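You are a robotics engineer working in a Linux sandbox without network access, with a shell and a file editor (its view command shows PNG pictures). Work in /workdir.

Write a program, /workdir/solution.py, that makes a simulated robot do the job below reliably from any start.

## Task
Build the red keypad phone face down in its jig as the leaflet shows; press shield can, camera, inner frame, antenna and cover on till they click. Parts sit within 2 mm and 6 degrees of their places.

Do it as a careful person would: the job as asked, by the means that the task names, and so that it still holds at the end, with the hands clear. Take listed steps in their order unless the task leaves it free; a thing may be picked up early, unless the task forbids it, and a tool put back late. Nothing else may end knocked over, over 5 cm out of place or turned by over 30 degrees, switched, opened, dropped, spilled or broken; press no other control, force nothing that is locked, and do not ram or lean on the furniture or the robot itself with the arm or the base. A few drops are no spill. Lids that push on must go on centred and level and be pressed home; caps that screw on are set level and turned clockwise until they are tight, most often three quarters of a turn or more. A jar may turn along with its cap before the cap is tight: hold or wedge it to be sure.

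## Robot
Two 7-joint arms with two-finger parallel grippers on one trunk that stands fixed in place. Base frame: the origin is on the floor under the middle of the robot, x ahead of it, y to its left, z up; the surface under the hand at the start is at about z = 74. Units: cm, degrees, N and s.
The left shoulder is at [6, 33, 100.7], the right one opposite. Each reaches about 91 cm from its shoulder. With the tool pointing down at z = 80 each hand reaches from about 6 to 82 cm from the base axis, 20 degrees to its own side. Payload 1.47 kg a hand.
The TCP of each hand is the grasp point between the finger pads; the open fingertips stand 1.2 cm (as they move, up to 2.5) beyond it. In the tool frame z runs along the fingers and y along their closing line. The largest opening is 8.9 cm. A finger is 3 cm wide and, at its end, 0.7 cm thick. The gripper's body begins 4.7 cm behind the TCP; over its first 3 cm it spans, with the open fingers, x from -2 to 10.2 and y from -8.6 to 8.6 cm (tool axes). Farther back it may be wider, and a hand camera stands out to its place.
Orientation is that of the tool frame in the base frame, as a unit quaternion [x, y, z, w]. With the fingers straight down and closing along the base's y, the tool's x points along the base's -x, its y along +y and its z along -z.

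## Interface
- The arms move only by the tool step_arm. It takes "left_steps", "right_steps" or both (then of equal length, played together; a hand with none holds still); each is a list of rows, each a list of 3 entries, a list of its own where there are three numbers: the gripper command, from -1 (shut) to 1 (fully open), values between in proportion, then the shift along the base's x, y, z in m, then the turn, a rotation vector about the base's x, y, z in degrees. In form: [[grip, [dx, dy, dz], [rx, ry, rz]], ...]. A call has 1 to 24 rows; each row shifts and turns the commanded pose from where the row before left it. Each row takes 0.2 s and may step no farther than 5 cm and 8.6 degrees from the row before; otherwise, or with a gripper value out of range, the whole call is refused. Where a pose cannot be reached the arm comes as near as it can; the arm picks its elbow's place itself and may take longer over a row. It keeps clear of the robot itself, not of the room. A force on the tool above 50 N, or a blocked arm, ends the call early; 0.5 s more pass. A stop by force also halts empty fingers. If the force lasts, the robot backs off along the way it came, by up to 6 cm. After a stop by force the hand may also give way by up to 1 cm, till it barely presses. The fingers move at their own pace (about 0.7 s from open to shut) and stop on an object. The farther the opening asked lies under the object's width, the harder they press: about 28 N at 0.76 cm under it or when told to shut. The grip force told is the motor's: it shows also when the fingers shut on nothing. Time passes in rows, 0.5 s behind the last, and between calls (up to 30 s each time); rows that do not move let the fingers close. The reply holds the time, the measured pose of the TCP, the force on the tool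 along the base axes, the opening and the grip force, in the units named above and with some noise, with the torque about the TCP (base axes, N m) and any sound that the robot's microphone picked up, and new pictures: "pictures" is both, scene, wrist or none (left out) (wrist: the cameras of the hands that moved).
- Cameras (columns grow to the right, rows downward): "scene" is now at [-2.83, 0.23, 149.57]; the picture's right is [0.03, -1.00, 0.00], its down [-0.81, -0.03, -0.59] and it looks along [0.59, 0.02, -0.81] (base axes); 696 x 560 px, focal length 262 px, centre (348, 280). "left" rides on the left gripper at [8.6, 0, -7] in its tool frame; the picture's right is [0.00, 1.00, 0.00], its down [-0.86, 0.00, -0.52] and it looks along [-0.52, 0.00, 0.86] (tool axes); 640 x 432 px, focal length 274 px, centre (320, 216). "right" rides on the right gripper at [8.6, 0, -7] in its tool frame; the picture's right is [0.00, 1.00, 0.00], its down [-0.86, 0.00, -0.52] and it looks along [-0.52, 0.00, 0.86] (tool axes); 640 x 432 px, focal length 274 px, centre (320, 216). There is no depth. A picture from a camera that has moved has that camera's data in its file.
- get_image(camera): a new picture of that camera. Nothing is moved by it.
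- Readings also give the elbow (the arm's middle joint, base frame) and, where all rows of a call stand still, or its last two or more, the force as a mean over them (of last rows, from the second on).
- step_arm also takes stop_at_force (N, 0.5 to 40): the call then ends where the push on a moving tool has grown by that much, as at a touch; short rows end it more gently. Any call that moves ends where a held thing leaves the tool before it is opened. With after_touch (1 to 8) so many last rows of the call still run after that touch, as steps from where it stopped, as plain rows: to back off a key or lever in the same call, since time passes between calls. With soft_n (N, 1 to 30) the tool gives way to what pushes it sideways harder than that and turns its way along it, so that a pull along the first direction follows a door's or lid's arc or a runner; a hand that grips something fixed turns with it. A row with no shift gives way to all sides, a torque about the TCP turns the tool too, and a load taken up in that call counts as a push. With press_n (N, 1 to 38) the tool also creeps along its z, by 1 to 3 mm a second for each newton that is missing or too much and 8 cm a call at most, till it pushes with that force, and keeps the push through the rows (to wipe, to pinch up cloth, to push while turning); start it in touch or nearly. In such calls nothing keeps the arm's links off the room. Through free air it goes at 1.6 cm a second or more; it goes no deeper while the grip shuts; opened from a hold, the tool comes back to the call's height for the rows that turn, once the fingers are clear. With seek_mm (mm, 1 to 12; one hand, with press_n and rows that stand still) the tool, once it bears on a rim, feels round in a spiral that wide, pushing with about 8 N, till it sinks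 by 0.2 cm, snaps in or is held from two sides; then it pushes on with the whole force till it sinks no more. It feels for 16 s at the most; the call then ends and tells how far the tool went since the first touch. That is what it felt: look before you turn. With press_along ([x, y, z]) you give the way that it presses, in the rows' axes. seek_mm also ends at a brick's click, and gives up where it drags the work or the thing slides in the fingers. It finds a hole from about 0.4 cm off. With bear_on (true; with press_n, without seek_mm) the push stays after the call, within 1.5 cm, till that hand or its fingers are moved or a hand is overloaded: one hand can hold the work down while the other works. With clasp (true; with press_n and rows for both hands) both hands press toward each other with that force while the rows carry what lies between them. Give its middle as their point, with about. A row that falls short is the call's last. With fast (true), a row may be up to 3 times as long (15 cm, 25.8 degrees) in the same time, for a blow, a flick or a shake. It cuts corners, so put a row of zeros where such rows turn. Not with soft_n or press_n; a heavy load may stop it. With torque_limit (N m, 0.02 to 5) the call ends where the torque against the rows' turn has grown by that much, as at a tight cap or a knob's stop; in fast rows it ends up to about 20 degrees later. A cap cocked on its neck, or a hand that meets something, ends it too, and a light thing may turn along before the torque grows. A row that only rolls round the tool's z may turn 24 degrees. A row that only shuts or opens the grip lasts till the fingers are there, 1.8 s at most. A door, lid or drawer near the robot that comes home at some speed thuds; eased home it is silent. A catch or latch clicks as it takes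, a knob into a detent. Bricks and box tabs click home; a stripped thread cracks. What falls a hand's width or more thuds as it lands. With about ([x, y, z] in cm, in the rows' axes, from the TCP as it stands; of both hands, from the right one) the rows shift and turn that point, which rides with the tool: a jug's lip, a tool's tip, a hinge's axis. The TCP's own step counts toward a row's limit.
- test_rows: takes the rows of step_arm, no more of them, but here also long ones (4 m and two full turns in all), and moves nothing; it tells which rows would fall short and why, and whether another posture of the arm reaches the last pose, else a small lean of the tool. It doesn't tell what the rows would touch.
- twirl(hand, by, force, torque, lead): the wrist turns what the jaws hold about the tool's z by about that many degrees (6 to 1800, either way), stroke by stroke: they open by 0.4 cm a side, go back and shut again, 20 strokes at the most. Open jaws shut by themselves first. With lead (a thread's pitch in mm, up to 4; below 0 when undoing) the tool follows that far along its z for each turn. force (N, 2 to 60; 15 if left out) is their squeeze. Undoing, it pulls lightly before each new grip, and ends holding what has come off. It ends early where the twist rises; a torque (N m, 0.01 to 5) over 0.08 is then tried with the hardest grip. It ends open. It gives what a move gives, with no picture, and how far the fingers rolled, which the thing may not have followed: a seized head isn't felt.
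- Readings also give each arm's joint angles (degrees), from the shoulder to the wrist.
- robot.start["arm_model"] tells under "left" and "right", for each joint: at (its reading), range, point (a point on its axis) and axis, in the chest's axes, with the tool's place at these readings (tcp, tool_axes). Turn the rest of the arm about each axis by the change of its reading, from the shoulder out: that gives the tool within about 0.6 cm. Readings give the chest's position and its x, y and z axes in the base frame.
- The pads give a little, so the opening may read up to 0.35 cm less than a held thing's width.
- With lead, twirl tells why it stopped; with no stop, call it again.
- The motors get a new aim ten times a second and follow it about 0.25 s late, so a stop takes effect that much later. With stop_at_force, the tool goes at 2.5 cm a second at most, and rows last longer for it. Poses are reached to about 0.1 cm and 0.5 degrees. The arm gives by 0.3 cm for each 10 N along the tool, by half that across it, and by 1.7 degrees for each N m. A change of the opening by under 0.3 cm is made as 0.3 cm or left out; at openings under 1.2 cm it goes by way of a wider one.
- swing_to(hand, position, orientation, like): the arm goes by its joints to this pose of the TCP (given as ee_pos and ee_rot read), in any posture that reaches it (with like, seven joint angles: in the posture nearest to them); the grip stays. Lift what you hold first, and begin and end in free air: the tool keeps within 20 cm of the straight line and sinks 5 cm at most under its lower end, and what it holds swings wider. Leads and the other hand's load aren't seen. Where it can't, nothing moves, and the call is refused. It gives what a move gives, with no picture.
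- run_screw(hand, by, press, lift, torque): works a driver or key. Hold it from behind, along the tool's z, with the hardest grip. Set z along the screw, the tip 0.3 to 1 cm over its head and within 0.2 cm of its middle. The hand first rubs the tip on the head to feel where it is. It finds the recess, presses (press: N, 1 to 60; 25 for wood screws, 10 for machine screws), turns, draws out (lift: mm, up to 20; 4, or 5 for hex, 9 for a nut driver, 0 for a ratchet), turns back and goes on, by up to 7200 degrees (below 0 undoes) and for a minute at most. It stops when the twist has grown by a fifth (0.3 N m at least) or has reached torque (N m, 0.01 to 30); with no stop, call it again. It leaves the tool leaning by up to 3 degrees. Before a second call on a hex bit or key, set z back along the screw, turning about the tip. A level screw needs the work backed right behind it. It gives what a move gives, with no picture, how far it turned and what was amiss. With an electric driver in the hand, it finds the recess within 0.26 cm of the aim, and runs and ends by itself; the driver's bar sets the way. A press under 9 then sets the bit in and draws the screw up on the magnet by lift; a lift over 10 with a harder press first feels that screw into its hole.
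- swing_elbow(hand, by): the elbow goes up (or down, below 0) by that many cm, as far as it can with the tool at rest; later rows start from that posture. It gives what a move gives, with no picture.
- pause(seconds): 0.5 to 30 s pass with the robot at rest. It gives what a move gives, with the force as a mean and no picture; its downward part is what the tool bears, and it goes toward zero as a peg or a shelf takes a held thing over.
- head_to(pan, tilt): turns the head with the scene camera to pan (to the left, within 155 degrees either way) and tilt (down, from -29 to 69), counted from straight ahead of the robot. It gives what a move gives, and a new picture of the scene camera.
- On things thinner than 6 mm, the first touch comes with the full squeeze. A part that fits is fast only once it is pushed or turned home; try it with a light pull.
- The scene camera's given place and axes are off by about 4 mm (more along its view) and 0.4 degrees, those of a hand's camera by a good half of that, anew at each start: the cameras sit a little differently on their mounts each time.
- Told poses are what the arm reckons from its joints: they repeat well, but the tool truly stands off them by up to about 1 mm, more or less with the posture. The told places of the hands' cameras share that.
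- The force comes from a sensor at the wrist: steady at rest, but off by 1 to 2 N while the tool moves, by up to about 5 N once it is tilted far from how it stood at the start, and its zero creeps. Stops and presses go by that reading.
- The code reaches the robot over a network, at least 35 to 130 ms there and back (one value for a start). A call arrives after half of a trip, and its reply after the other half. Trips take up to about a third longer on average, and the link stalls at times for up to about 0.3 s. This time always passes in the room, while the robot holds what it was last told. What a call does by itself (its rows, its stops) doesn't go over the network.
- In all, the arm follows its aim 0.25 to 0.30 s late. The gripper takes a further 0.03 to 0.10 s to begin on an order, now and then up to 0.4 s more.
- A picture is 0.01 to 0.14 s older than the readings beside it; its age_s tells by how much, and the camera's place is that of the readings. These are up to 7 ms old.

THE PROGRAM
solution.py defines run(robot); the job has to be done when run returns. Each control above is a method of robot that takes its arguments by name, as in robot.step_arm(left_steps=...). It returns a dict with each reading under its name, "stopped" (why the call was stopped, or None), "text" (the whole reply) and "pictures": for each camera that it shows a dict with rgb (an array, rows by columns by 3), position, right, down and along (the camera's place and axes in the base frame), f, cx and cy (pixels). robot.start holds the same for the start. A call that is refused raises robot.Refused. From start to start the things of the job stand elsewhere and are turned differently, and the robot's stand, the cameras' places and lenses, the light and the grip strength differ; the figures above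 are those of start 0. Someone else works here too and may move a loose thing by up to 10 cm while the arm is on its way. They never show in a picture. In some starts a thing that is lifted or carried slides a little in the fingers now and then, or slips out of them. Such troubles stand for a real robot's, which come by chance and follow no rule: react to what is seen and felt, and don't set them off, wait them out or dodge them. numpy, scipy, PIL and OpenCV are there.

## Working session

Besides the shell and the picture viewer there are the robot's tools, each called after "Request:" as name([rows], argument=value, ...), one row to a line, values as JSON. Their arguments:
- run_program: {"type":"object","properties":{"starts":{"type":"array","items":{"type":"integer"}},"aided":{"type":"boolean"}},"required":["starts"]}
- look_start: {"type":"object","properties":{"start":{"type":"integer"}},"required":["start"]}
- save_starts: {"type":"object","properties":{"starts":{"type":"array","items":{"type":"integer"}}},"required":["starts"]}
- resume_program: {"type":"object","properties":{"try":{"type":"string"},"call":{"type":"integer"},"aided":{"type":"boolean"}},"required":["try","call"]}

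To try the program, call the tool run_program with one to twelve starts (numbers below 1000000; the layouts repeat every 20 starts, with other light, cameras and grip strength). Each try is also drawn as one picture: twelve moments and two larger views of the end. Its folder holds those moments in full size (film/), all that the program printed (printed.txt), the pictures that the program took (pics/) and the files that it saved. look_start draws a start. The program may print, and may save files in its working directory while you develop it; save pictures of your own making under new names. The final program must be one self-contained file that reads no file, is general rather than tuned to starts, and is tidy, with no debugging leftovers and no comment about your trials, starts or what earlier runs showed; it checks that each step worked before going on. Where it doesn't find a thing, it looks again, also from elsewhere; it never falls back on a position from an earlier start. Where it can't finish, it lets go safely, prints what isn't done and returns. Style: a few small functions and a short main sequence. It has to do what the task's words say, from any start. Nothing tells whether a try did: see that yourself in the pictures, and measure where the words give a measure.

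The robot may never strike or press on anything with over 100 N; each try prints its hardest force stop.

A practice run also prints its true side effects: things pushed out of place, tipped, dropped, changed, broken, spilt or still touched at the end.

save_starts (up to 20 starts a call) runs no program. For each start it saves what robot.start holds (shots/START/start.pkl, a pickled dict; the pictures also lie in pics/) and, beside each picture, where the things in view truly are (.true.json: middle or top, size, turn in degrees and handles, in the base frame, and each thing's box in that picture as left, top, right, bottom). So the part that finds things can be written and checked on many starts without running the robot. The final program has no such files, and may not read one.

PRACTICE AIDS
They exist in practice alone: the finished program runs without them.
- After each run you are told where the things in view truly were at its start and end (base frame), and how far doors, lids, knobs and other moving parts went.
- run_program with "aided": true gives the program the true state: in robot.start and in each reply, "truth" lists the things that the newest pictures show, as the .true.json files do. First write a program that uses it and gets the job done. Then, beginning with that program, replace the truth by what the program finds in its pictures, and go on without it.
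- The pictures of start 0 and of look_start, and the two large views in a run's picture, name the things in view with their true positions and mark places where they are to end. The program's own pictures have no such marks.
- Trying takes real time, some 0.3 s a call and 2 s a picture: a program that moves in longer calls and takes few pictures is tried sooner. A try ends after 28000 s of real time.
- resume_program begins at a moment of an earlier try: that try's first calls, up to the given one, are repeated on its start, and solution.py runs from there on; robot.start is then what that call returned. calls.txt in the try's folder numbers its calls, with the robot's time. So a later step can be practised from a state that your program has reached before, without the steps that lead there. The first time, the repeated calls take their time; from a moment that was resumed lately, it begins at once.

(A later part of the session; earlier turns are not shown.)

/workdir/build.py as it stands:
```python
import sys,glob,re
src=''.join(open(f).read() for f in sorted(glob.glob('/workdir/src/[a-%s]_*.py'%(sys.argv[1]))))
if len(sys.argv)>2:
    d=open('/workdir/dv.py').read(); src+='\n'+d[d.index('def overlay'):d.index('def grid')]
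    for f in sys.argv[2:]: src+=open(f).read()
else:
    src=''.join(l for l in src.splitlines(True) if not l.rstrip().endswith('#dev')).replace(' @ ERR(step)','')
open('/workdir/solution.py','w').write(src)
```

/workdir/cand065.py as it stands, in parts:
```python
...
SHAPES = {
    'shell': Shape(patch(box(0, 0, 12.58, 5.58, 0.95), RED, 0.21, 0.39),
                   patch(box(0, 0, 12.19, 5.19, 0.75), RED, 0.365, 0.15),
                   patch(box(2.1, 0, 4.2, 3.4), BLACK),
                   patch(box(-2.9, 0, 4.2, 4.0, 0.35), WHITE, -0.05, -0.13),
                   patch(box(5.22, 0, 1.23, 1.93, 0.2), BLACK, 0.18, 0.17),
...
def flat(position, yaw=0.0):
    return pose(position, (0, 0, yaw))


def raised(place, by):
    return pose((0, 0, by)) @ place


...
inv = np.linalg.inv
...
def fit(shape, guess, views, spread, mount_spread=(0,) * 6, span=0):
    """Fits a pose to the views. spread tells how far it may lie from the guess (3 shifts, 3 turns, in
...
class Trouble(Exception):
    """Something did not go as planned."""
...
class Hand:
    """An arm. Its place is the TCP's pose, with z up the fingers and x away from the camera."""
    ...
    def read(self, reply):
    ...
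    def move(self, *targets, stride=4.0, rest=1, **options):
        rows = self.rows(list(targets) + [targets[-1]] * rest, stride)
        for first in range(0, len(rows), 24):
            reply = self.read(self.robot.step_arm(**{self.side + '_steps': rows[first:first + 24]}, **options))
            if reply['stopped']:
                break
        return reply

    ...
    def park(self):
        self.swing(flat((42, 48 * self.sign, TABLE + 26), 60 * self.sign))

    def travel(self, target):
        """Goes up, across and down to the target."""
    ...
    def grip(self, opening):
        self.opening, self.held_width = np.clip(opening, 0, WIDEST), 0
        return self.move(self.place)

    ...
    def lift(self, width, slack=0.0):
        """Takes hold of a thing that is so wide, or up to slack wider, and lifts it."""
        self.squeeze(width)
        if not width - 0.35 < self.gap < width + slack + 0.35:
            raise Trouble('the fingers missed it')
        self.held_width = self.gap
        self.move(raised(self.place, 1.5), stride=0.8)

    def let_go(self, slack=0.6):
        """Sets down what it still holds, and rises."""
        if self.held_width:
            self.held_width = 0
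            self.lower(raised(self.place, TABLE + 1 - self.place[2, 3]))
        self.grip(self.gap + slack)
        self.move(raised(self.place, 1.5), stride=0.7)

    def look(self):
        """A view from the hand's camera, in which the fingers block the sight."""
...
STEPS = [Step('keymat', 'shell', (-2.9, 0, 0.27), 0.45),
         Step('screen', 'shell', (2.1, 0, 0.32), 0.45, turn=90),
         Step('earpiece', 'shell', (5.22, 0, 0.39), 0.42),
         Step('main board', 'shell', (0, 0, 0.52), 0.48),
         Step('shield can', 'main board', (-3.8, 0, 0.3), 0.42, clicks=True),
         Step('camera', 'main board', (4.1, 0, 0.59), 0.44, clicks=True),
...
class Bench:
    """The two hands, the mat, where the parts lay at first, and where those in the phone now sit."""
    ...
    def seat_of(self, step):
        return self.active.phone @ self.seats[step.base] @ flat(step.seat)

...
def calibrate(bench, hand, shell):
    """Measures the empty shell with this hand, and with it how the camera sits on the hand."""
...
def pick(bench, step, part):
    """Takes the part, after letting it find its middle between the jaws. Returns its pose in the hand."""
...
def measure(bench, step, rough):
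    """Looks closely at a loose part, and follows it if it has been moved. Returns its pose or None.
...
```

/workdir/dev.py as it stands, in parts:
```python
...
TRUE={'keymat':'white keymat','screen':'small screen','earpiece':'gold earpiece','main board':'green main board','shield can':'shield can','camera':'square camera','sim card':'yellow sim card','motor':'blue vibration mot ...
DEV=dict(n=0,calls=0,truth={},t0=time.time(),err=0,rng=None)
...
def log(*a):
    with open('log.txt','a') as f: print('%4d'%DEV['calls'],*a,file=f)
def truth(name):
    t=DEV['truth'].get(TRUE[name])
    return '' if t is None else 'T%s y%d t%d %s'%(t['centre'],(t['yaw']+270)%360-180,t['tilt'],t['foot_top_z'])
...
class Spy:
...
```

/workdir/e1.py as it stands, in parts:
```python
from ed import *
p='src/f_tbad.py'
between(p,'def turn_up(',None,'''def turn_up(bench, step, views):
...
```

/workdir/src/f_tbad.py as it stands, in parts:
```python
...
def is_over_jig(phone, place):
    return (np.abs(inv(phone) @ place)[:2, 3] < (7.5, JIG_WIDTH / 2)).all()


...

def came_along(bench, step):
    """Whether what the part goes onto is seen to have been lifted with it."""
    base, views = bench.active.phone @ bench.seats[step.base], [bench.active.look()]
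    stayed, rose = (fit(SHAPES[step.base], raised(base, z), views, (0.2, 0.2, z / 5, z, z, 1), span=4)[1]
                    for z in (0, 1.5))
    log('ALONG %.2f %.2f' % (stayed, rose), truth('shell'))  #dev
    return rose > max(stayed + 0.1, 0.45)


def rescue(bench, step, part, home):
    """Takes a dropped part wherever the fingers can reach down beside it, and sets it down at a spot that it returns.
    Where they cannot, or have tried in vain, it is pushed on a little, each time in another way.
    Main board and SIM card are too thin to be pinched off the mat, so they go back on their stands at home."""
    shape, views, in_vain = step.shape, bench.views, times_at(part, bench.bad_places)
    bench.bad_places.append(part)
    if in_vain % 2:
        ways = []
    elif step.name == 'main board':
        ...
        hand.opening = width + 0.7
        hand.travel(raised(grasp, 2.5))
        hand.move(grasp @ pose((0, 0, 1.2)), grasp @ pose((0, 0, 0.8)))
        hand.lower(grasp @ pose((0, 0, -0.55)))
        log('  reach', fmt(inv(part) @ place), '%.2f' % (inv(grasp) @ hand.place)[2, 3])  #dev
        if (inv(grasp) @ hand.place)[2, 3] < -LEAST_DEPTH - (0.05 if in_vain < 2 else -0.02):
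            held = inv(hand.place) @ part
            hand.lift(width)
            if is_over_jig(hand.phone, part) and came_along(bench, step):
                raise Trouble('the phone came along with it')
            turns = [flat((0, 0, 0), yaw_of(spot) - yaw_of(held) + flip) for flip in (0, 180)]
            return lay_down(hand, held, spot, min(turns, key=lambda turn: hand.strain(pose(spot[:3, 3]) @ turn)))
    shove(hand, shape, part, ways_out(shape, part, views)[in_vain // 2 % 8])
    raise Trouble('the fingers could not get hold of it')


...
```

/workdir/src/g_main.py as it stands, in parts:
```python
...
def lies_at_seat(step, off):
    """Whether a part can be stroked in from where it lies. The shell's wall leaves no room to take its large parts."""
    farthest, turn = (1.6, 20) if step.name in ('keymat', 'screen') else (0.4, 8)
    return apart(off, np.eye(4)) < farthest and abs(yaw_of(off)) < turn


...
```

```bash
cd /workdir; for d in runs/069_*; do echo "## $d"; sed -n '/=====/,$p' $d/log.txt | grep -E "=====|DROP|OFF|LOOK|FEEL|ALONG|TROUBLE|OK|FAILED|reach" | cut -c1-150; done
```

```text
## runs/069_start0
  45 ===== screen new
  51 OFF [-15.07 18.48 -0.06|0.0 0.0 0.1] 0
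  65 DROP [ 0.48 -0.94  0.  ] 4
  65 TROUBLE dropped
  75 OFF [0.49 -0.73 0.36|-3.3 -0.1 3.0] 0
  79 LOOK [0.49 -0.76 0.34|-3.2 -0.2 2.8] 0.94 T[56.6, -6.7, 75.9] y3 t3 [75.6, 76.2]
  82 FEEL 0.31
  84 STROKE 0 [-0.61  1.1 ] 0.26
  89 LOOK [0.47 -0.68 0.35|-3.2 -0.3 1.1] 0.93 T[56.6, -6.6, 75.9] y1 t3 [75.6, 76.2]
  92 FEEL 0.32
  97 STROKE 1 [-0.61  1.02] 0.34
 102 LOOK [0.35 -0.57 0.36|-5.8 -2.3 -1.7] 0.95 T[56.5, -6.5, 75.9] y-2 t6 [75.4, 76.3]
 105 FEEL 0.30
 107 STROKE 0 [-0.59  1.02] 0.17
 112 LOOK [0.27 -0.47 0.32|-4.4 -2.2 -5.0] 0.97 T[56.4, -6.4, 75.8] y-5 t5 [75.4, 76.2]
 115 FEEL 0.29
 116 STROKE 0 [-0.5   0.85] 0.18
 121 LOOK [0.26 -0.46 0.31|-4.2 -2.3 -5.4] 0.96 T[56.4, -6.4, 75.8] y-5 t5 [75.4, 76.2]
 124 FEEL 0.26
 128 STROKE 1 [-0.5   0.83] 0.29
 133 LOOK [0.26 -0.39 0.30|-3.9 -2.3 -7.4] 0.95 T[56.4, -6.3, 75.8] y-7 t5 [75.4, 76.2]
 136 FEEL 0.29
 140 STROKE 2 [-0.74 -0.52] 0.32
 141 FAILED TimeoutError() T[56.4, -6.3, 75.8] y-7 t5 [75.4, 76.2] T[54.0, -5.9, 75.9] y0 t0 [75.2, 76.6]
## runs/069_start1
  45 ===== keymat old
  51 OFF [-8.10 -10.52 0.15|0.0 0.0 0.0] 0
  70 DROP [ 0.5  -0.39  0.  ] 1
  70 TROUBLE dropped
  80 OFF [0.46 -0.30 0.35|0.0 0.0 1.6] 0
  87   reach [-0.00 0.00 0.00|0.0 0.0 0.0] -0.30
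  91 TROUBLE the fingers missed it
 101 OFF [0.49 0.04 0.29|0.1 -5.5 2.3] 1
 105 TROUBLE the fingers could not get hold of it
 115 OFF [-0.03 -0.08 0.08|0.0 0.0 0.1] 2
 119 LOOK [0.01 -0.04 0.04|0.3 -0.3 0.1] 0.87 T[51.1, -1.0, 75.5] y0 t0 [75.2, 75.7]
 122 FEEL 0.00
 123 OK T[51.1, -1.0, 75.5] y0 t0 [75.2, 75.7] T[54.0, -1.0, 75.9] y0 t0 [75.2, 76.6]
## runs/069_start10
  45 ===== keymat new
  51 OFF [-8.10 -10.51 0.14|0.0 0.0 -0.0] 0
  69 DROP [-1.16  0.24  0.  ] 8
  69 TROUBLE dropped
  79 OFF [-0.57 -0.22 0.63|-1.1 14.3 10.1] 0
  83 LOOK [-0.60 -0.22 0.64|-1.2 14.3 10.2] 0.97 T[40.5, -6.2, 76.0] y10 t15 [75.2, 76.8]
  86 FEEL 0.44
  88 STROKE 0 [1.48 0.28] 0.24
  93 LOOK [0.32 -0.09 0.36|-2.9 -0.1 5.2] 0.92 T[41.4, -6.1, 75.7] y5 t3 [75.4, 76.1]
  96 FEEL 0.24
  97 STROKE 0 [-0.52  0.36] 0.26
 102 LOOK [0.19 -0.02 0.31|-4.7 -2.3 3.6] 0.91 T[41.3, -6.0, 75.7] y3 t5 [75.2, 76.2]
 105 FEEL 0.25
 106 STROKE 0 [-0.49  0.38] -0.02
 111 LOOK [-0.00 0.03 0.04|0.2 -0.3 -0.1] 0.89 T[41.1, -5.9, 75.5] y0 t0 [75.2, 75.7]
 114 FEEL -0.03
 115 OK T[41.1, -5.9, 75.5] y0 t0 [75.2, 75.7] T[44.0, -6.0, 75.9] y0 t0 [75.2, 76.6]
## runs/069_start12
  45 ===== keymat old
  51 OFF [-8.14 -10.49 0.15|0.0 0.0 0.1] 0
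  68 DROP [ 0.42 -0.55  0.  ] -2
  68 TROUBLE dropped
  78 OFF [0.33 -0.34 0.37|0.0 0.0 -1.9] 0
  85   reach [0.00 0.00 0.00|0.0 0.0 0.0] -0.35
  89 TROUBLE the fingers missed it
  99 OFF [0.32 0.02 0.21|0.3 -3.2 -1.6] 1
 104 TROUBLE the fingers could not get hold of it
 114 OFF [0.22 0.08 0.15|0.3 -2.5 -0.3] 2
 118 LOOK [0.18 0.04 0.19|0.3 -2.3 -0.3] 0.85 T[41.3, -5.9, 75.6] y0 t2 [75.2, 75.9]
 121 FEEL 0.14
 122 STROKE 0 [-0.53 -0.1 ] 0.13
 127 LOOK [0.16 0.05 0.19|0.0 -2.5 -0.0] 0.83 T[41.3, -5.9, 75.6] y0 t2 [75.2, 75.9]
 130 FEEL 0.12
 134 STROKE 1 [-0.52 -0.09] -0.02
 135 FAILED TimeoutError() T[41.3, -5.9, 75.6] y0 t2 [75.2, 75.9] T[44.0, -6.0, 75.9] y0 t0 [75.2, 76.6]
## runs/069_start13
  45 ===== screen new
  49 OFF [-15.10 18.51 -0.07|0.0 0.0 0.1] 0
  63 DROP [ 0.17 -1.23  0.  ] 5
  63 TROUBLE dropped
  75 OFF [0.24 -1.20 0.30|-6.9 0.3 6.9] 0
  79 LOOK [0.22 -1.20 0.29|-6.7 0.1 6.8] 0.93 T[51.3, -2.2, 75.8] y7 t7 [75.4, 76.3]
  82 FEEL 0.29
  84 STROKE 0 [-0.24  1.71] 0.10
  89 LOOK [0.15 -1.20 0.29|-6.8 0.1 6.6] 0.93 T[51.3, -2.2, 75.8] y7 t7 [75.4, 76.3]
  92 FEEL 0.27
  97 STROKE 1 [-0.16  1.71] 0.32
 102 LOOK [0.30 -0.73 0.35|-3.2 -0.2 2.4] 0.93 T[51.4, -1.7, 75.9] y2 t3 [75.6, 76.2]
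 105 FEEL 0.32
 107 STROKE 0 [-0.39  1.09] 0.22
 112 LOOK [0.26 -0.65 0.34|-6.1 -2.5 0.7] 0.95 T[51.4, -1.6, 75.9] y1 t7 [75.4, 76.3]
 115 FEEL 0.31
 120 STROKE 1 [-0.47  1.12] 0.32
 125 LOOK [0.23 -0.57 0.33|-5.7 -2.3 -1.5] 0.98 T[51.3, -1.5, 75.9] y-2 t6 [75.4, 76.3]
 128 FEEL 0.31
 133 STROKE 2 [-1.02 -0.44] 0.34
 134 FAILED TimeoutError() T[51.3, -1.5, 75.9] y-2 t6 [75.4, 76.3] T[49.0, -0.9, 75.9] y0 t0 [75.2, 76.6]
## runs/069_start16
  47 ===== keymat new
  53 OFF [-8.11 -10.49 0.12|0.0 0.0 -0.0] 0
  66 TROUBLE it slipped out of the fingers
  76 OFF [-8.14 -10.46 0.12|0.0 0.0 0.0] 1
  90 DROP [0.23 0.57 0.  ] -5
  90 TROUBLE dropped
 100 OFF [0.26 0.38 0.33|2.9 -0.3 -3.5] 0
 104 LOOK [0.26 0.32 0.33|2.9 -0.3 -3.5] 0.98 T[41.4, 9.4, 75.7] y-3 t3 [75.4, 76.1]
 107 FEEL 0.25
 108 STROKE 0 [-0.39 -0.67] 0.10
 113 LOOK [0.03 -0.01 0.16|-0.2 -2.4 -0.9] 0.89 T[41.2, 9.0, 75.5] y-1 t2 [75.2, 75.9]
 116 FEEL 0.09
 117 STROKE 0 [-0.39  0.06] -0.01
 122 LOOK [-0.06 -0.05 0.05|-0.4 -0.3 0.0] 0.88 T[41.1, 9.0, 75.5] y0 t0 [75.2, 75.7]
 125 FEEL -0.03
 126 OK T[41.1, 9.0, 75.5] y0 t0 [75.2, 75.7] T[44.0, 9.0, 75.9] y0 t0 [75.2, 76.6]
## runs/069_start2
  45 ===== keymat new
  51 OFF [-8.12 -10.51 0.11|0.0 0.0 0.1] 0
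  67 DROP [ 0.31 -0.58  0.  ] -4
  67 TROUBLE dropped
  77 OFF [0.25 -0.22 0.35|-4.1 -3.0 -5.8] 0
  81 LOOK [0.28 -0.23 0.31|-4.0 -3.2 -5.7] 0.97 T[46.4, -6.2, 75.7] y-6 t5 [75.2, 76.3]
  84 FEEL 0.34
  85 STROKE 0 [-0.61  0.57] 0.24
  90 LOOK [0.07 -0.04 0.25|-3.1 -2.1 -3.7] 0.94 T[46.2, -6.0, 75.7] y-4 t4 [75.2, 76.1]
  93 FEEL 0.26
  94 STROKE 0 [-0.34  0.36] 0.21
  99 LOOK [0.05 -0.04 0.25|-3.1 -2.1 -3.6] 0.95 T[46.2, -6.0, 75.7] y-4 t4 [75.2, 76.1]
 102 FEEL 0.27
 106 STROKE 1 [-0.31  0.36] 0.32
 111 LOOK [0.03 -0.02 0.24|-3.0 -2.0 -3.2] 0.94 T[46.2, -6.0, 75.7] y-3 t4 [75.2, 76.1]
 114 FEEL 0.24
 118 STROKE 2 [-0.35 -0.29] 0.11
 123 LOOK [-0.04 -0.03 0.06|0.1 -0.2 -0.6] 0.90 T[46.1, -6.0, 75.5] y-1 t0 [75.2, 75.7]
 126 FEEL 0.02
 127 OK T[46.1, -6.0, 75.5] y-1 t0 [75.2, 75.7] T[49.0, -6.0, 75.9] y0 t0 [75.2, 76.6]
## runs/069_start3
  47 ===== keymat new
  53 OFF [-8.13 -10.48 0.14|0.0 0.0 -0.0] 0
  70 DROP [-0.44 -0.28  0.  ] 8
  70 TROUBLE dropped
  80 OFF [-0.18 -0.23 0.37|-6.2 1.1 9.5] 0
  84 LOOK [-0.18 -0.25 0.38|-6.1 1.0 9.7] 0.96 T[40.9, 3.7, 75.8] y10 t6 [75.2, 76.3]
  87 FEEL 0.34
  88 STROKE 0 [0.34 0.75] 0.29
  93 LOOK [-0.14 -0.27 0.38|-6.2 1.0 9.6] 0.95 T[41.0, 3.7, 75.8] y10 t7 [75.2, 76.3]
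  96 FEEL 0.36
 100 STROKE 1 [0.29 0.77] 0.32
 105 LOOK [0.05 -0.16 0.26|-4.8 -0.3 4.4] 0.97 T[41.2, 3.8, 75.7] y4 t5 [75.2, 76.1]
 108 FEEL 0.21
 109 STROKE 0 [-0.1   0.62] 0.16
 114 LOOK [0.03 -0.02 0.26|-4.8 -0.3 3.9] 0.98 T[41.1, 4.0, 75.7] y4 t5 [75.2, 76.1]
 117 FEEL 0.20
 118 STROKE 0 [-0.08  0.48] 0.17
 123 LOOK [0.04 -0.02 0.26|-4.7 -0.4 3.8] 0.99 T[41.2, 4.0, 75.7] y4 t5 [75.2, 76.1]
 126 FEEL 0.19
 130 STROKE 1 [-0.11  0.47] -0.02
 135 LOOK [0.03 0.05 0.04|-0.3 -0.3 -0.0] 0.93 T[41.2, 4.1, 75.5] y0 t0 [75.2, 75.7]
 138 FEEL -0.03
 139 OK T[41.2, 4.1, 75.5] y0 t0 [75.2, 75.7] T[44.0, 4.0, 75.9] y0 t0 [75.2, 76.6]
## runs/069_start4
  47 ===== keymat new
  53 OFF [-8.12 -10.49 0.13|0.0 0.0 0.0] 0
  70 DROP [0.69 0.92 0.  ] 5
  70 TROUBLE dropped
  80 OFF [0.63 0.81 0.49|4.7 -0.4 3.2] 0
  84 LOOK [0.63 0.80 0.49|4.7 -0.5 3.2] 0.95 T[41.8, 9.8, 75.9] y3 t5 [75.4, 76.3]
  87 FEEL 0.44
  89 STROKE 0 [-0.79 -1.22] 0.12
  94 LOOK [0.15 -0.03 0.20|-0.3 -2.1 -0.1] 0.93 T[41.3, 8.9, 75.6] y0 t2 [75.2, 75.9]
  97 FEEL 0.15
  98 STROKE 0 [-0.49  0.08] 0.13
 103 LOOK [0.15 -0.04 0.16|-0.2 -2.6 0.1] 0.94 T[41.3, 8.9, 75.6] y0 t2 [75.2, 75.9]
 106 FEEL 0.13
 110 STROKE 1 [-0.52  0.1 ] -0.02
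 115 LOOK [-0.08 -0.00 0.08|-0.3 -0.2 -0.0] 0.89 T[41.1, 9.0, 75.5] y0 t0 [75.2, 75.7]
 118 FEEL -0.01
 119 OK T[41.1, 9.0, 75.5] y0 t0 [75.2, 75.7] T[44.0, 9.0, 75.9] y0 t0 [75.2, 76.6]
## runs/069_start6
  45 ===== keymat old
  51 OFF [-8.16 -10.49 0.14|0.0 0.0 -0.0] 0
  67 DROP [ 0.31 -0.45  0.  ] 0
  67 TROUBLE dropped
  77 OFF [0.25 -0.40 0.39|0.0 0.0 -0.4] 0
  84   reach [0.00 0.00 0.00|0.0 0.0 -0.0] -0.39
  88 TROUBLE the fingers missed it
  98 OFF [0.17 0.02 0.23|0.2 -2.2 -0.2] 1
 103 TROUBLE the fingers could not get hold of it
 113 OFF [0.18 0.03 0.21|0.3 -2.4 -0.2] 2
 117 LOOK [0.16 0.01 0.22|0.2 -2.1 -0.2] 0.91 T[41.3, -1.0, 75.6] y0 t2 [75.2, 75.9]
 120 FEEL 0.14
 121 STROKE 0 [-0.5  -0.04] 0.13
 126 LOOK [0.15 0.04 0.18|0.3 -2.2 0.1] 0.88 T[41.3, -1.0, 75.6] y0 t2 [75.2, 75.9]
 129 FEEL 0.12
 133 STROKE 1 [-0.5 -0.1] -0.05
 134 FAILED TimeoutError() T[41.3, -1.0, 75.6] y0 t2 [75.2, 75.9] T[44.0, -1.0, 75.9] y0 t0 [75.2, 76.6]
## runs/069_start8
  45 ===== screen new
  51 OFF [-15.16 18.52 -0.09|0.0 0.0 0.0] 0
  65 DROP [0.25 0.45 0.  ] -6
  65 TROUBLE dropped
  75 OFF [0.30 0.37 0.35|2.0 -0.3 -6.6] 0
  79 LOOK [0.31 0.36 0.32|2.2 -0.8 -6.6] 0.88 T[51.4, -5.6, 75.9] y-7 t2 [75.6, 76.1]
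  82 FEEL 0.31
  83 STROKE 0 [-0.49 -0.64] 0.16
  88 LOOK [0.02 -0.10 0.18|-0.5 -3.3 -2.2] 0.86 T[51.1, -6.1, 75.7] y-2 t3 [75.4, 76.0]
  91 FEEL 0.20
  92 STROKE 0 [-0.38  0.25] 0.17
  97 LOOK [0.04 -0.04 0.12|-0.3 -3.7 -2.0] 0.85 T[51.1, -6.0, 75.7] y-2 t3 [75.4, 76.0]
 100 FEEL 0.18
 104 STROKE 1 [-0.44  0.12] 0.19
 109 LOOK [-0.02 0.01 0.13|-0.2 2.3 -1.0] 0.85 T[51.1, -6.0, 75.7] y-1 t3 [75.4, 76.0]
 112 FEEL 0.11
 116 STROKE 2 [-0.    0.37] 0.07
 121 LOOK [-0.00 0.01 0.11|0.1 2.4 -0.8] 0.87 T[51.1, -6.0, 75.7] y-1 t3 [75.4, 76.0]
 124 FEEL -0.03
 125 OK T[51.1, -6.0, 75.7] y-1 t3 [75.4, 76.0] T[49.0, -6.0, 75.9] y0 t0 [75.2, 76.6]
## runs/069_start9
  45 ===== keymat old
  51 OFF [-8.11 -10.49 0.12|0.0 0.0 0.0] 0
  67 DROP [ 0.56 -0.43  0.  ] 1
  67 TROUBLE dropped
  77 OFF [0.54 -0.40 0.47|0.0 0.0 0.9] 0
  84   reach [0.00 0.00 0.00|0.0 0.0 0.0] -0.43
  88 TROUBLE the fingers missed it
  98 OFF [0.47 0.07 0.17|0.2 -3.0 0.4] 1
 103 TROUBLE the fingers could not get hold of it
 113 OFF [0.30 -0.02 0.18|0.1 -3.1 0.1] 2
 120   reach [-0.89 0.00 0.07|-0.0 3.1 -0.0] -0.39
 124 TROUBLE the fingers missed it
 134 OFF [0.42 0.01 0.19|0.2 -3.1 -0.5] 3
 138 TROUBLE the fingers could not get hold of it
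 144 FAILED TimeoutError() T[41.6, -11.0, 75.6] y-1 t3 [75.2, 75.9] T[44.0, -11.0, 75.9] y0 t0 [75.2, 76.6]
```

```bash
cd /workdir; python - <<'E'
def sub(f,a,b):
    s=open(f).read(); assert s.count(a)==1,(f,a); open(f,'w').write(s.replace(a,b))
g='src/g_main.py'
sub(g,"The shell's wall leaves no room to take its large parts.","The shell's wall leaves no room to take the keymat.")
sub(g,"if step.name in ('keymat', 'screen') else","if step.name == 'keymat' else")
t='src/f_tbad.py'
s=open(t).read(); a=s.index('def came_along'); b=s.index('def rescue')
s=s[:a]+'''def shell_came_along(hand):
    """Whether the shell is seen to have been lifted with the part."""
    views = [hand.look()]
    stayed, rose = (fit(SHAPES['shell'], raised(hand.phone, z), views, (0.2, 0.2, z / 5, z, z, 1), span=4)[1]
                    for z in (0, 1.5))
    log('ALONG %.2f %.2f' % (stayed, rose), truth('shell'))  #dev
    return rose > max(stayed + 0.1, 0.45)


'''+s[b:]
open(t,'w').write(s)
sub(t,"if is_over_jig(hand.phone, part) and came_along(bench, step):\n                raise Trouble('the phone came along with it')","if step.base == 'shell' and not shape.is_thin and is_over_jig(hand.phone, part) and shell_came_along(hand):\n                raise Trouble('the shell came along with it')")
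E
cat > chaos7.py <<'E'

_along=shell_came_along
def run(robot):
    robot=Spy(robot); bench=Bench(robot); rng=DEV['rng']
    for hand in bench.hands: hand.park()
    T={t['name']:t for t in robot.start['truth']}; c=T['red face shell']['centre']; bench.mat=np.array(c)-(4,0,0)
    hand=bench.hands[0]; calibrate(bench,hand,flat((c[0],c[1],75.4))); bench.stands={}
    step=STEPS[int(rng.random()<.6)]; c=T[TRUE[step.name]]['centre']; bench.hands=(hand,hand); log('=====',step.name)
    part=measure(bench,step,flat((c[0],c[1],c[2]+.1))); held=pick(bench,step,part)
    at=(rng.uniform(.2,.6),-rng.uniform(.3,.4),0) if step.name=='keymat' else (rng.uniform(-3,1),rng.uniform(-1,1),0)
    spot=bench.seat_of(step)@flat(at)
    hand.travel(raised(spot@inv(held),1.5)); log('free',_along(hand)); hand.held_width=0; hand.grip(hand.gap+.8)
    part=measure(bench,step,raised(spot,.3)); lift=Hand.lift
    Hand.lift=lambda self,w,slack=0: lift(self,w,1.2)
    def stop(*a): raise TimeoutError
    globals().update(lay_down=stop,free_spot=lambda *a:spot)
    try: rescue(bench,step,part,part)
    except Trouble as e: log('TROUBLE',e); hand.let_go(); hand.move(raised(hand.place,4)); hand.look(); log('END',truth('shell'))
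    except TimeoutError: log('END carried')
E
python build.py g dev.py chaos7.py; python -c "import solution"
```

```text
(no output)
```

Request:
run_program(starts=[3,4,6,10,12,16,2,8], aided=true)

```text
start 3: the program ran to its end; ended at 81 s after 54 calls; force stops 0; side effects: none; picture: runs/070_start3/film.png
truly, at the start (base frame, cm): gold earpiece middle [42.0, -14.5, 75.5], turned -90.0 degrees; small screen middle [31.0, 22.5, 75.5], turned -90.0 degrees; white keymat middle [33.0, -6.5, 75.5], turned -90.0 degrees; green main board middle [44.5, 22.5, 75.5], turned -90.0 degrees; blue vibration motor middle [49.0, -14.5, 75.6], turned -90.0 degrees; yellow sim card middle [34.5, -15.0, 75.3], turned -90.0 degrees; round loudspeaker middle [42.0, -6.5, 75.5], turned -90.0 degrees; white battery pack middle [31.0, 14.0, 75.5], turned -90.0 degrees; shield can middle [49.0, -6.5, 75.2], turned -90.0 degrees; square camera middle [53.6, -9.6, 75.0], turned -133.0 degrees; grey inner frame middle [48.1, 14.5, 75.0], turned -102.0 degrees; orange antenna middle [49.0, -22.0, 75.5], turned -90.0 degrees; red battery cover middle [51.6, 36.4, 75.4], turned 138.0 degrees; red face shell middle [44.0, 4.0, 75.9], turned -90.0 degrees; blue job board middle [40.0, 4.0, 75.9], turned -90.0 degrees; keypad phone leaflet middle [70.9, -0.2, 87.3], turned -94.0 degrees
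truly, at the end (base frame, cm): gold earpiece middle [42.0, -14.5, 75.5], turned -90.0 degrees; small screen middle [31.0, 22.5, 75.5], turned -90.0 degrees; white keymat middle [41.6, 4.1, 75.6], turned -90.0 degrees; green main board middle [44.5, 22.5, 75.5], turned -90.0 degrees; blue vibration motor middle [49.0, -14.5, 75.6], turned -90.0 degrees; yellow sim card middle [34.5, -15.0, 75.3], turned -90.0 degrees; round loudspeaker middle [42.0, -6.5, 75.5], turned -90.0 degrees; white battery pack middle [31.0, 14.0, 75.5], turned -90.0 degrees; shield can middle [49.0, -6.5, 75.2], turned -90.0 degrees; square camera middle [53.6, -9.6, 75.0], turned -133.0 degrees; grey inner frame middle [48.1, 14.5, 75.0], turned -102.0 degrees; orange antenna middle [49.0, -22.0, 75.5], turned -90.0 degrees; red battery cover middle [51.6, 36.4, 75.4], turned 138.0 degrees; red face shell middle [44.0, 4.0, 75.9], turned -90.0 degrees; blue job board middle [40.0, 4.0, 75.9], turned -90.0 degrees; keypad phone leaflet middle [70.9, -0.2, 87.3], turned -94.0 degrees

start 4: the program ran to its end; ended at 75 s after 54 calls; force stops 0; side effects: kp keys is still touched; picture: runs/070_start4/film.png
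truly, at the start (base frame, cm): gold earpiece middle [42.0, -9.5, 75.5], turned -90.0 degrees; small screen middle [31.0, 27.5, 75.5], turned -90.0 degrees; white keymat middle [33.0, -1.5, 75.5], turned -90.0 degrees; green main board middle [44.5, 27.5, 75.5], turned -90.0 degrees; blue vibration motor middle [49.0, -9.5, 75.6], turned -90.0 degrees; yellow sim card middle [34.5, -10.0, 75.3], turned -90.0 degrees; round loudspeaker middle [42.0, -1.5, 75.5], turned -90.0 degrees; white battery pack middle [31.0, 19.0, 75.5], turned -90.0 degrees; shield can middle [49.0, -1.5, 75.2], turned -90.0 degrees; grey inner frame middle [51.7, 36.6, 75.0], turned -71.0 degrees; orange antenna middle [49.0, -17.0, 75.5], turned -90.0 degrees; red battery cover middle [33.2, 38.1, 75.4], turned -153.0 degrees; red face shell middle [44.0, 9.0, 75.9], turned -90.0 degrees; blue job board middle [40.0, 9.0, 75.9], turned -90.0 degrees; keypad phone leaflet middle [68.8, 6.1, 87.3], turned -91.0 degrees
truly, at the end (base frame, cm): small screen middle [31.0, 27.5, 75.5], turned -90.0 degrees; white keymat middle [41.7, 8.6, 77.3], turned -91.0 degrees; green main board middle [44.5, 27.5, 75.5], turned -90.0 degrees; blue vibration motor middle [49.0, -9.5, 75.6], turned -90.0 degrees; yellow sim card middle [34.5, -10.0, 75.3], turned -90.0 degrees; round loudspeaker middle [42.0, -1.5, 75.5], turned -90.0 degrees; white battery pack middle [31.0, 19.0, 75.5], turned -90.0 degrees; shield can middle [49.0, -1.5, 75.2], turned -90.0 degrees; grey inner frame middle [51.7, 36.6, 75.0], turned -71.0 degrees; red battery cover middle [33.2, 38.1, 75.4], turned -153.0 degrees; red face shell middle [44.0, 9.0, 75.9], turned -90.0 degrees; blue job board middle [40.0, 9.0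, 75.9], turned -90.0 degrees; keypad phone leaflet middle [68.8, 6.1, 87.3], turned -91.0 degrees

start 6: the program ran to its end; ended at 90 s after 57 calls; force stops 0; side effects: none; picture: runs/070_start6/film.png
truly, at the start (base frame, cm): gold earpiece middle [42.0, -19.5, 75.5], turned -90.0 degrees; small screen middle [31.0, 17.5, 75.5], turned -90.0 degrees; white keymat middle [33.0, -11.5, 75.5], turned -90.0 degrees; green main board middle [44.5, 17.5, 75.5], turned -90.0 degrees; blue vibration motor middle [49.0, -19.5, 75.6], turned -90.0 degrees; yellow sim card middle [34.5, -20.0, 75.3], turned -90.0 degrees; round loudspeaker middle [42.0, -11.5, 75.5], turned -90.0 degrees; white battery pack middle [31.0, 9.0, 75.5], turned -90.0 degrees; shield can middle [49.0, -11.5, 75.2], turned -90.0 degrees; grey inner frame middle [44.5, 9.0, 75.0], turned -90.0 degrees; orange antenna middle [49.0, -27.0, 75.5], turned -90.0 degrees; red battery cover middle [49.7, 30.0, 75.4], turned -144.0 degrees; red face shell middle [44.0, -1.0, 75.9], turned -90.0 degrees; blue job board middle [40.0, -1.0, 75.9], turned -90.0 degrees; keypad phone leaflet middle [67.9, -1.2, 87.3], turned -88.0 degrees
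truly, at the end (base frame, cm): gold earpiece middle [42.0, -19.5, 75.5], turned -90.0 degrees; small screen middle [43.0, -0.5, 75.8], turned -90.0 degrees; white keymat middle [33.0, -11.5, 75.5], turned -90.0 degrees; green main board middle [44.5, 17.5, 75.5], turned -90.0 degrees; blue vibration motor middle [49.0, -19.5, 75.6], turned -90.0 degrees; yellow sim card middle [34.5, -20.0, 75.3], turned -90.0 degrees; round loudspeaker middle [42.0, -11.5, 75.5], turned -90.0 degrees; white battery pack middle [31.0, 9.0, 75.5], turned -90.0 degrees; shield can middle [49.0, -11.5, 75.2], turned -90.0 degrees; grey inner frame middle [44.5, 9.0, 75.0], turned -90.0 degrees; red battery cover middle [49.7, 30.0, 75.4], turned -144.0 degrees; red face shell middle [44.0, -1.0, 75.9], turned -90.0 degrees; blue job board middle [40.0, -1.0, 75.9], turned -90.0 degrees; keypad phone leaflet middle [67.9, -1.2, 87.3], turned -88.0 degrees

start 10: the program crashed; ended at 64 s after 37 calls; force stops 0; side effects: none; picture: runs/070_start10/film.png
truly, at the start (base frame, cm): gold earpiece middle [42.0, -24.5, 75.5], turned -90.0 degrees; small screen middle [31.0, 12.5, 75.5], turned -90.0 degrees; white keymat middle [33.0, -16.5, 75.5], turned -90.0 degrees; green main board middle [44.5, 12.5, 75.5], turned -90.0 degrees; blue vibration motor middle [49.0, -24.5, 75.6], turned -90.0 degrees; yellow sim card middle [34.5, -25.0, 75.3], turned -90.0 degrees; round loudspeaker middle [42.0, -16.5, 75.5], turned -90.0 degrees; white battery pack middle [31.0, 4.0, 75.5], turned -90.0 degrees; shield can middle [49.0, -16.5, 75.2], turned -90.0 degrees; square camera middle [30.3, -26.4, 75.0], turned -162.0 degrees; grey inner frame middle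 [44.5, 4.0, 75.0], turned -90.0 degrees; orange antenna middle [49.0, -32.0, 75.5], turned -90.0 degrees; red battery cover middle [35.1, 21.2, 75.4], turned 81.0 degrees; red face shell middle [44.0, -6.0, 75.9], turned -90.0 degrees; blue job board middle [40.0, -6.0, 75.9], turned -90.0 degrees; keypad phone leaflet middle [70.6, 1.1, 87.3], turned -92.0 degrees
truly, at the end (base frame, cm): gold earpiece middle [42.0, -24.5, 75.5], turned -90.0 degrees; small screen middle [31.0, 12.5, 75.5], turned -90.0 degrees; white keymat middle [36.7, -13.3, 74.8], turned -91.0 degrees; green main board middle [44.5, 12.5, 75.5], turned -90.0 degrees; blue vibration motor middle [49.0, -24.5, 75.6], turned -90.0 degrees; yellow sim card middle [34.5, -25.0, 75.3], turned -90.0 degrees; round loudspeaker middle [42.0, -16.5, 75.5], turned -90.0 degrees; white battery pack middle [31.0, 4.0, 75.5], turned -90.0 degrees; shield can middle [49.0, -16.5, 75.2], turned -90.0 degrees; square camera middle [30.3, -26.4, 75.0], turned -162.0 degrees; grey inner frame middle [44.5, 4.0, 75.0], turned -90.0 degrees; orange antenna middle [49.0, -32.0, 75.5], turned -90.0 degrees; red battery cover middle [35.1, 21.2, 75.4], turned 81.0 degrees; blue job board middle [40.0, -6.0, 75.9], turned -90.0 degrees; red face shell middle [44.0, -6.0, 75.9], turned -90.0 degrees; keypad phone leaflet middle [70.6, 1.1, 87.3], turned -92.0 degrees
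Traceback (most recent call last):
  File "solution.py", line 1461, in run
    hand.travel(raised(spot@inv(held),1.5)); log('free',_along(hand)); hand.held_width=0; hand.grip(hand.gap+.8)
    ~~~~~~~~~~~^^^^^^^^^^^^^^^^^^^^^^^^^^^^
  File "solution.py", line 572, in travel
    self.move(at_least(self.place, level), at_least(target, level), target)
    ~~~~~~~~~^^^^^^^^^^^^^^^^^^^^^^^^^^^^^^^^^^^^^^^^^^^^^^^^^^^^^^^^^^^^^^
  File "solution.py", line 550, in move
    reply = self.read(self.robot.step_arm(**{self.side + '_steps': rows[first:first + 24]}, **options))
  File "solution.py", line 516, in read
    raise Trouble('it slipped out of the fingers')
<run_path>.Trouble: it slipped out of the fingers

start 12: the program ran to its end; ended at 79 s after 51 calls; force stops 0; side effects: kp screen is still touched; picture: runs/070_start12/film.png
truly, at the start (base frame, cm): gold earpiece middle [42.0, -24.5, 75.5], turned -90.0 degrees; small screen middle [31.0, 12.5, 75.5], turned -90.0 degrees; white keymat middle [33.0, -16.5, 75.5], turned -90.0 degrees; green main board middle [44.5, 12.5, 75.5], turned -90.0 degrees; blue vibration motor middle [49.0, -24.5, 75.6], turned -90.0 degrees; yellow sim card middle [34.5, -25.0, 75.3], turned -90.0 degrees; round loudspeaker middle [42.0, -16.5, 75.5], turned -90.0 degrees; white battery pack middle [31.0, 4.0, 75.5], turned -90.0 degrees; shield can middle [49.0, -16.5, 75.2], turned -90.0 degrees; square camera middle [31.3, -28.1, 75.0], turned 76.0 degrees; grey inner frame middle [44.5, 4.0, 75.0], turned -90.0 degrees; orange antenna middle [49.0, -32.0, 75.5], turned -90.0 degrees; red battery cover middle [39.1, 24.9, 75.4], turned -141.0 degrees; red face shell middle [44.0, -6.0, 75.9],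 turned -90.0 degrees; blue job board middle [40.0, -6.0, 75.9], turned -90.0 degrees; keypad phone leaflet middle [70.7, -11.7, 87.3], turned -90.0 degrees
truly, at the end (base frame, cm): small screen middle [45.1, -6.9, 77.1], turned -89.0 degrees; white keymat middle [33.0, -16.5, 75.5], turned -90.0 degrees; green main board middle [44.5, 12.5, 75.5], turned -90.0 degrees; yellow sim card middle [34.5, -25.0, 75.3], turned -90.0 degrees; round loudspeaker middle [42.0, -16.5, 75.5], turned -90.0 degrees; white battery pack middle [31.0, 4.0, 75.5], turned -90.0 degrees; shield can middle [49.0, -16.5, 75.2], turned -90.0 degrees; square camera middle [31.3, -28.1, 75.0], turned 76.0 degrees; grey inner frame middle [44.5, 4.0, 75.0], turned -90.0 degrees; orange antenna middle [49.0, -32.0, 75.5], turned -90.0 degrees; red battery cover middle [39.1, 24.9, 75.4], turned -141.0 degrees; red face shell middle [44.0, -6.0, 75.9], turned -90.0 degrees; blue job board middle [40.0, -6.0, 75.9], turned -90.0 degrees; keypad phone leaflet middle [70.7, -11.7, 87.3], turned -90.0 degrees

start 16: the program ran to its end; ended at 78 s after 52 calls; force stops 0; side effects: none; picture: runs/070_start16/film.png
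truly, at the start (base frame, cm): gold earpiece middle [42.0, -9.5, 75.5], turned -90.0 degrees; small screen middle [31.0, 27.5, 75.5], turned -90.0 degrees; white keymat middle [33.0, -1.5, 75.5], turned -90.0 degrees; green main board middle [44.5, 27.5, 75.5], turned -90.0 degrees; blue vibration motor middle [49.0, -9.5, 75.6], turned -90.0 degrees; yellow sim card middle [34.5, -10.0, 75.3], turned -90.0 degrees; round loudspeaker middle [42.0, -1.5, 75.5], turned -90.0 degrees; white battery pack middle [31.0, 19.0, 75.5], turned -90.0 degrees; shield can middle [49.0, -1.5, 75.2], turned -90.0 degrees; square camera middle [57.3, -21.4, 74.4], turned -177.0 degrees; grey inner frame middle [44.5, 19.0, 75.0], turned -90.0 degrees; orange antenna middle [49.0, -17.0, 75.5], turned -90.0 degrees; red battery cover middle [40.7, 38.0, 75.4], turned -117.0 degrees; keypad phone leaflet middle [69.9, 1.3, 87.3], turned -93.0 degrees; red face shell middle [44.0, 9.0, 75.9], turned -90.0 degrees; blue job board middle [40.0, 9.0, 75.9], turned -90.0 degrees
truly, at the end (base frame, cm): gold earpiece middle [42.0, -9.5, 75.5], turned -90.0 degrees; small screen middle [31.0, 27.5, 75.5], turned -90.0 degrees; white keymat middle [41.6, 9.0, 75.6], turned -90.0 degrees; green main board middle [44.5, 27.5, 75.5], turned -90.0 degrees; blue vibration motor middle [49.0, -9.5, 75.6], turned -90.0 degrees; yellow sim card middle [34.5, -10.0, 75.3], turned -90.0 degrees; round loudspeaker middle [42.0, -1.5, 75.5], turned -90.0 degrees; white battery pack middle [31.0, 19.0, 75.5], turned -90.0 degrees; shield can middle [49.0, -1.5, 75.2], turned -90.0 degrees; square camera middle [57.3, -21.4, 74.4], turned -177.0 degrees; grey inner frame middle [44.5, 19.0,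 75.0], turned -90.0 degrees; orange antenna middle [49.0, -17.0, 75.5], turned -90.0 degrees; red battery cover middle [40.7, 38.0, 75.4], turned -117.0 degrees; red face shell middle [44.0, 9.0, 75.9], turned -90.0 degrees; blue job board middle [40.0, 9.0, 75.9], turned -90.0 degrees; keypad phone leaflet middle [69.9, 1.3, 87.3], turned -93.0 degrees

start 2: the program ran to its end; ended at 80 s after 54 calls; force stops 0; side effects: kp keys is still touched; picture: runs/070_start2/film.png
truly, at the start (base frame, cm): gold earpiece middle [47.0, -24.5, 75.5], turned -90.0 degrees; small screen middle [36.0, 12.5, 75.5], turned -90.0 degrees; white keymat middle [38.0, -16.5, 75.5], turned -90.0 degrees; green main board middle [49.5, 12.5, 75.5], turned -90.0 degrees; blue vibration motor middle [54.0, -24.5, 75.6], turned -90.0 degrees; yellow sim card middle [39.5, -25.0, 75.3], turned -90.0 degrees; round loudspeaker middle [47.0, -16.5, 75.5], turned -90.0 degrees; white battery pack middle [36.0, 4.0, 75.5], turned -90.0 degrees; shield can middle [54.0, -16.5, 75.2], turned -90.0 degrees; square camera middle [33.7, -8.9, 75.0], turned -37.0 degrees; grey inner frame middle [49.5, 4.0, 75.0], turned -90.0 degrees; orange antenna middle [54.0, -32.0, 75.5], turned -90.0 degrees; red battery cover middle [46.4, 26.0, 75.4], turned 180.0 degrees; red face shell middle [49.0, -6.0, 75.9], turned -90.0 degrees; blue job board middle [45.0, -6.0, 75.9], turned -90.0 degrees; keypad phone leaflet middle [73.6, 4.4, 87.3], turned -88.0 degrees
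truly, at the end (base frame, cm): gold earpiece middle [47.0, -24.5, 75.5], turned -90.0 degrees; small screen middle [36.0, 12.5, 75.5], turned -90.0 degrees; white keymat middle [46.6, -6.3, 77.2], turned -90.0 degrees; green main board middle [49.5, 12.5, 75.5], turned -90.0 degrees; blue vibration motor middle [54.0, -24.5, 75.6], turned -90.0 degrees; yellow sim card middle [39.5, -25.0, 75.3], turned -90.0 degrees; round loudspeaker middle [47.0, -16.5, 75.5], turned -90.0 degrees; white battery pack middle [36.0, 4.0, 75.5], turned -90.0 degrees; shield can middle [54.0, -16.5, 75.2], turned -90.0 degrees; square camera middle [33.7, -8.9, 75.0], turned -37.0 degrees; grey inner frame middle [49.5, 4.0, 75.0], turned -90.0 degrees; orange antenna middle [54.0, -32.0, 75.5], turned -90.0 degrees; red battery cover middle [46.4, 26.0, 75.4], turned 180.0 degrees; red face shell middle [49.0, -6.0, 75.9], turned -90.0 degrees; blue job board middle [45.0, -6.0, 75.9], turned -90.0 degrees; keypad phone leaflet middle [73.6, 4.4, 87.3], turned -88.0 degrees

start 8: the program ran to its end; ended at 95 s after 58 calls; force stops 0; side effects: none; picture: runs/070_start8/film.png
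truly, at the start (base frame, cm): gold earpiece middle [47.0, -24.5, 75.5], turned -90.0 degrees; small screen middle [36.0, 12.5, 75.5], turned -90.0 degrees; white keymat middle [38.0, -16.5, 75.5], turned -90.0 degrees; green main board middle [49.5, 12.5, 75.5], turned -90.0 degrees; blue vibration motor middle [54.0, -24.5, 75.6], turned -90.0 degrees; yellow sim card middle [39.5, -25.0, 75.3], turned -90.0 degrees; round loudspeaker middle [47.0, -16.5, 75.5], turned -90.0 degrees; white battery pack middle [36.0, 4.0, 75.5], turned -90.0 degrees; shield can middle [54.0, -16.5, 75.2], turned -90.0 degrees; grey inner frame middle [49.5, 4.0, 75.0], turned -90.0 degrees; orange antenna middle [54.0, -32.0, 75.5], turned -90.0 degrees; red battery cover middle [54.0, 21.0, 75.4], turned 99.0 degrees; red face shell middle [49.0, -6.0, 75.9], turned -90.0 degrees; blue job board middle [45.0, -6.0, 75.9], turned -90.0 degrees; keypad phone leaflet middle [76.1, 3.5, 87.3], turned -94.0 degrees
truly, at the end (base frame, cm): gold earpiece middle [47.0, -24.5, 75.5], turned -90.0 degrees; small screen middle [36.0, 12.5, 75.5], turned -90.0 degrees; white keymat middle [46.4, -6.0, 75.6], turned -91.0 degrees; green main board middle [49.5, 12.5, 75.5], turned -90.0 degrees; blue vibration motor middle [54.0, -24.5, 75.6], turned -90.0 degrees; yellow sim card middle [39.5, -25.0, 75.3], turned -90.0 degrees; round loudspeaker middle [47.0, -16.5, 75.5], turned -90.0 degrees; white battery pack middle [36.0, 4.0, 75.5], turned -90.0 degrees; shield can middle [54.0, -16.5, 75.2], turned -90.0 degrees; grey inner frame middle [49.5, 4.0, 75.0], turned -90.0 degrees; orange antenna middle [54.0, -32.0, 75.5], turned -90.0 degrees; red battery cover middle [54.0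, 21.0, 75.4], turned 99.0 degrees; red face shell middle [49.0, -6.0, 75.9], turned -90.0 degrees; blue job board middle [45.0, -6.0, 75.9], turned -90.0 degrees; keypad phone leaflet middle [76.1, 3.5, 87.3], turned -94.0 degrees
```

```bash
cd /workdir; for d in runs/070_*; do echo "## $d"; sed -n '/=====/,$p' $d/log.txt | grep -E "=====|free|ALONG|TROUBLE|END|reach" | cut -c1-150; done
```

```text
## runs/070_start10
  18 ===== keymat
## runs/070_start12
  18 ===== screen
  37 ALONG 0.12 0.23 T[44.0, -6.0, 75.9] y0 t0 [75.2, 76.6]
  37 free False
  45   reach [-0.00 -1.41 0.06|5.4 -5.4 89.9] -0.49
  51 ALONG 0.43 0.27 T[44.0, -6.0, 75.9] y0 t0 [75.2, 76.6]
  51 END carried
## runs/070_start16
  18 ===== keymat
  36 ALONG 0.50 0.28 T[44.0, 9.0, 75.9] y0 t0 [75.2, 76.6]
  36 free False
  44   reach [0.00 0.00 0.00|0.0 0.0 -0.0] -0.42
  48 TROUBLE the fingers missed it
  52 END T[44.0, 9.0, 75.9] y0 t0 [75.2, 76.6]
## runs/070_start2
  18 ===== keymat
  40 ALONG 0.54 0.27 T[49.0, -6.0, 75.9] y0 t0 [75.2, 76.6]
  40 free False
  48   reach [0.01 -0.01 0.11|0.0 5.2 0.0] -0.35
  54 ALONG 0.51 0.35 T[49.0, -6.0, 75.9] y0 t0 [75.2, 76.6]
  54 END carried
## runs/070_start3
  18 ===== keymat
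  38 ALONG 0.44 0.23 T[44.0, 4.0, 75.9] y0 t0 [75.2, 76.6]
  38 free False
  46   reach [0.00 0.00 0.00|0.0 0.0 -0.0] -0.45
  50 TROUBLE the fingers missed it
  54 END T[44.0, 4.0, 75.9] y0 t0 [75.2, 76.6]
## runs/070_start4
  18 ===== keymat
  40 ALONG 0.53 0.28 T[44.0, 9.0, 75.9] y0 t0 [75.2, 76.6]
  40 free False
  48   reach [0.00 -0.00 0.00|0.0 0.0 -0.0] -0.44
  54 ALONG 0.53 0.31 T[44.0, 9.0, 75.9] y0 t0 [75.2, 76.6]
  54 END carried
## runs/070_start6
  18 ===== screen
  41 ALONG 0.69 0.20 T[44.0, -1.0, 75.9] y0 t0 [75.2, 76.6]
  41 free False
  49   reach [0.01 0.00 0.10|0.0 4.8 -0.0] -0.31
  53 TROUBLE the fingers missed it
  57 END T[44.0, -1.0, 75.9] y0 t0 [75.2, 76.6]
## runs/070_start8
  18 ===== keymat
  39 ALONG 0.57 0.38 T[49.0, -6.0, 75.9] y0 t0 [75.2, 76.6]
  39 free False
  47   reach [0.00 -0.01 0.08|2.9 -2.9 90.0] 0.44
  50   reach [0.00 -0.00 0.06|0.0 3.1 0.0] -0.34
  54 TROUBLE the fingers missed it
  58 END T[49.0, -6.0, 75.9] y0 t0 [75.2, 76.6]
```

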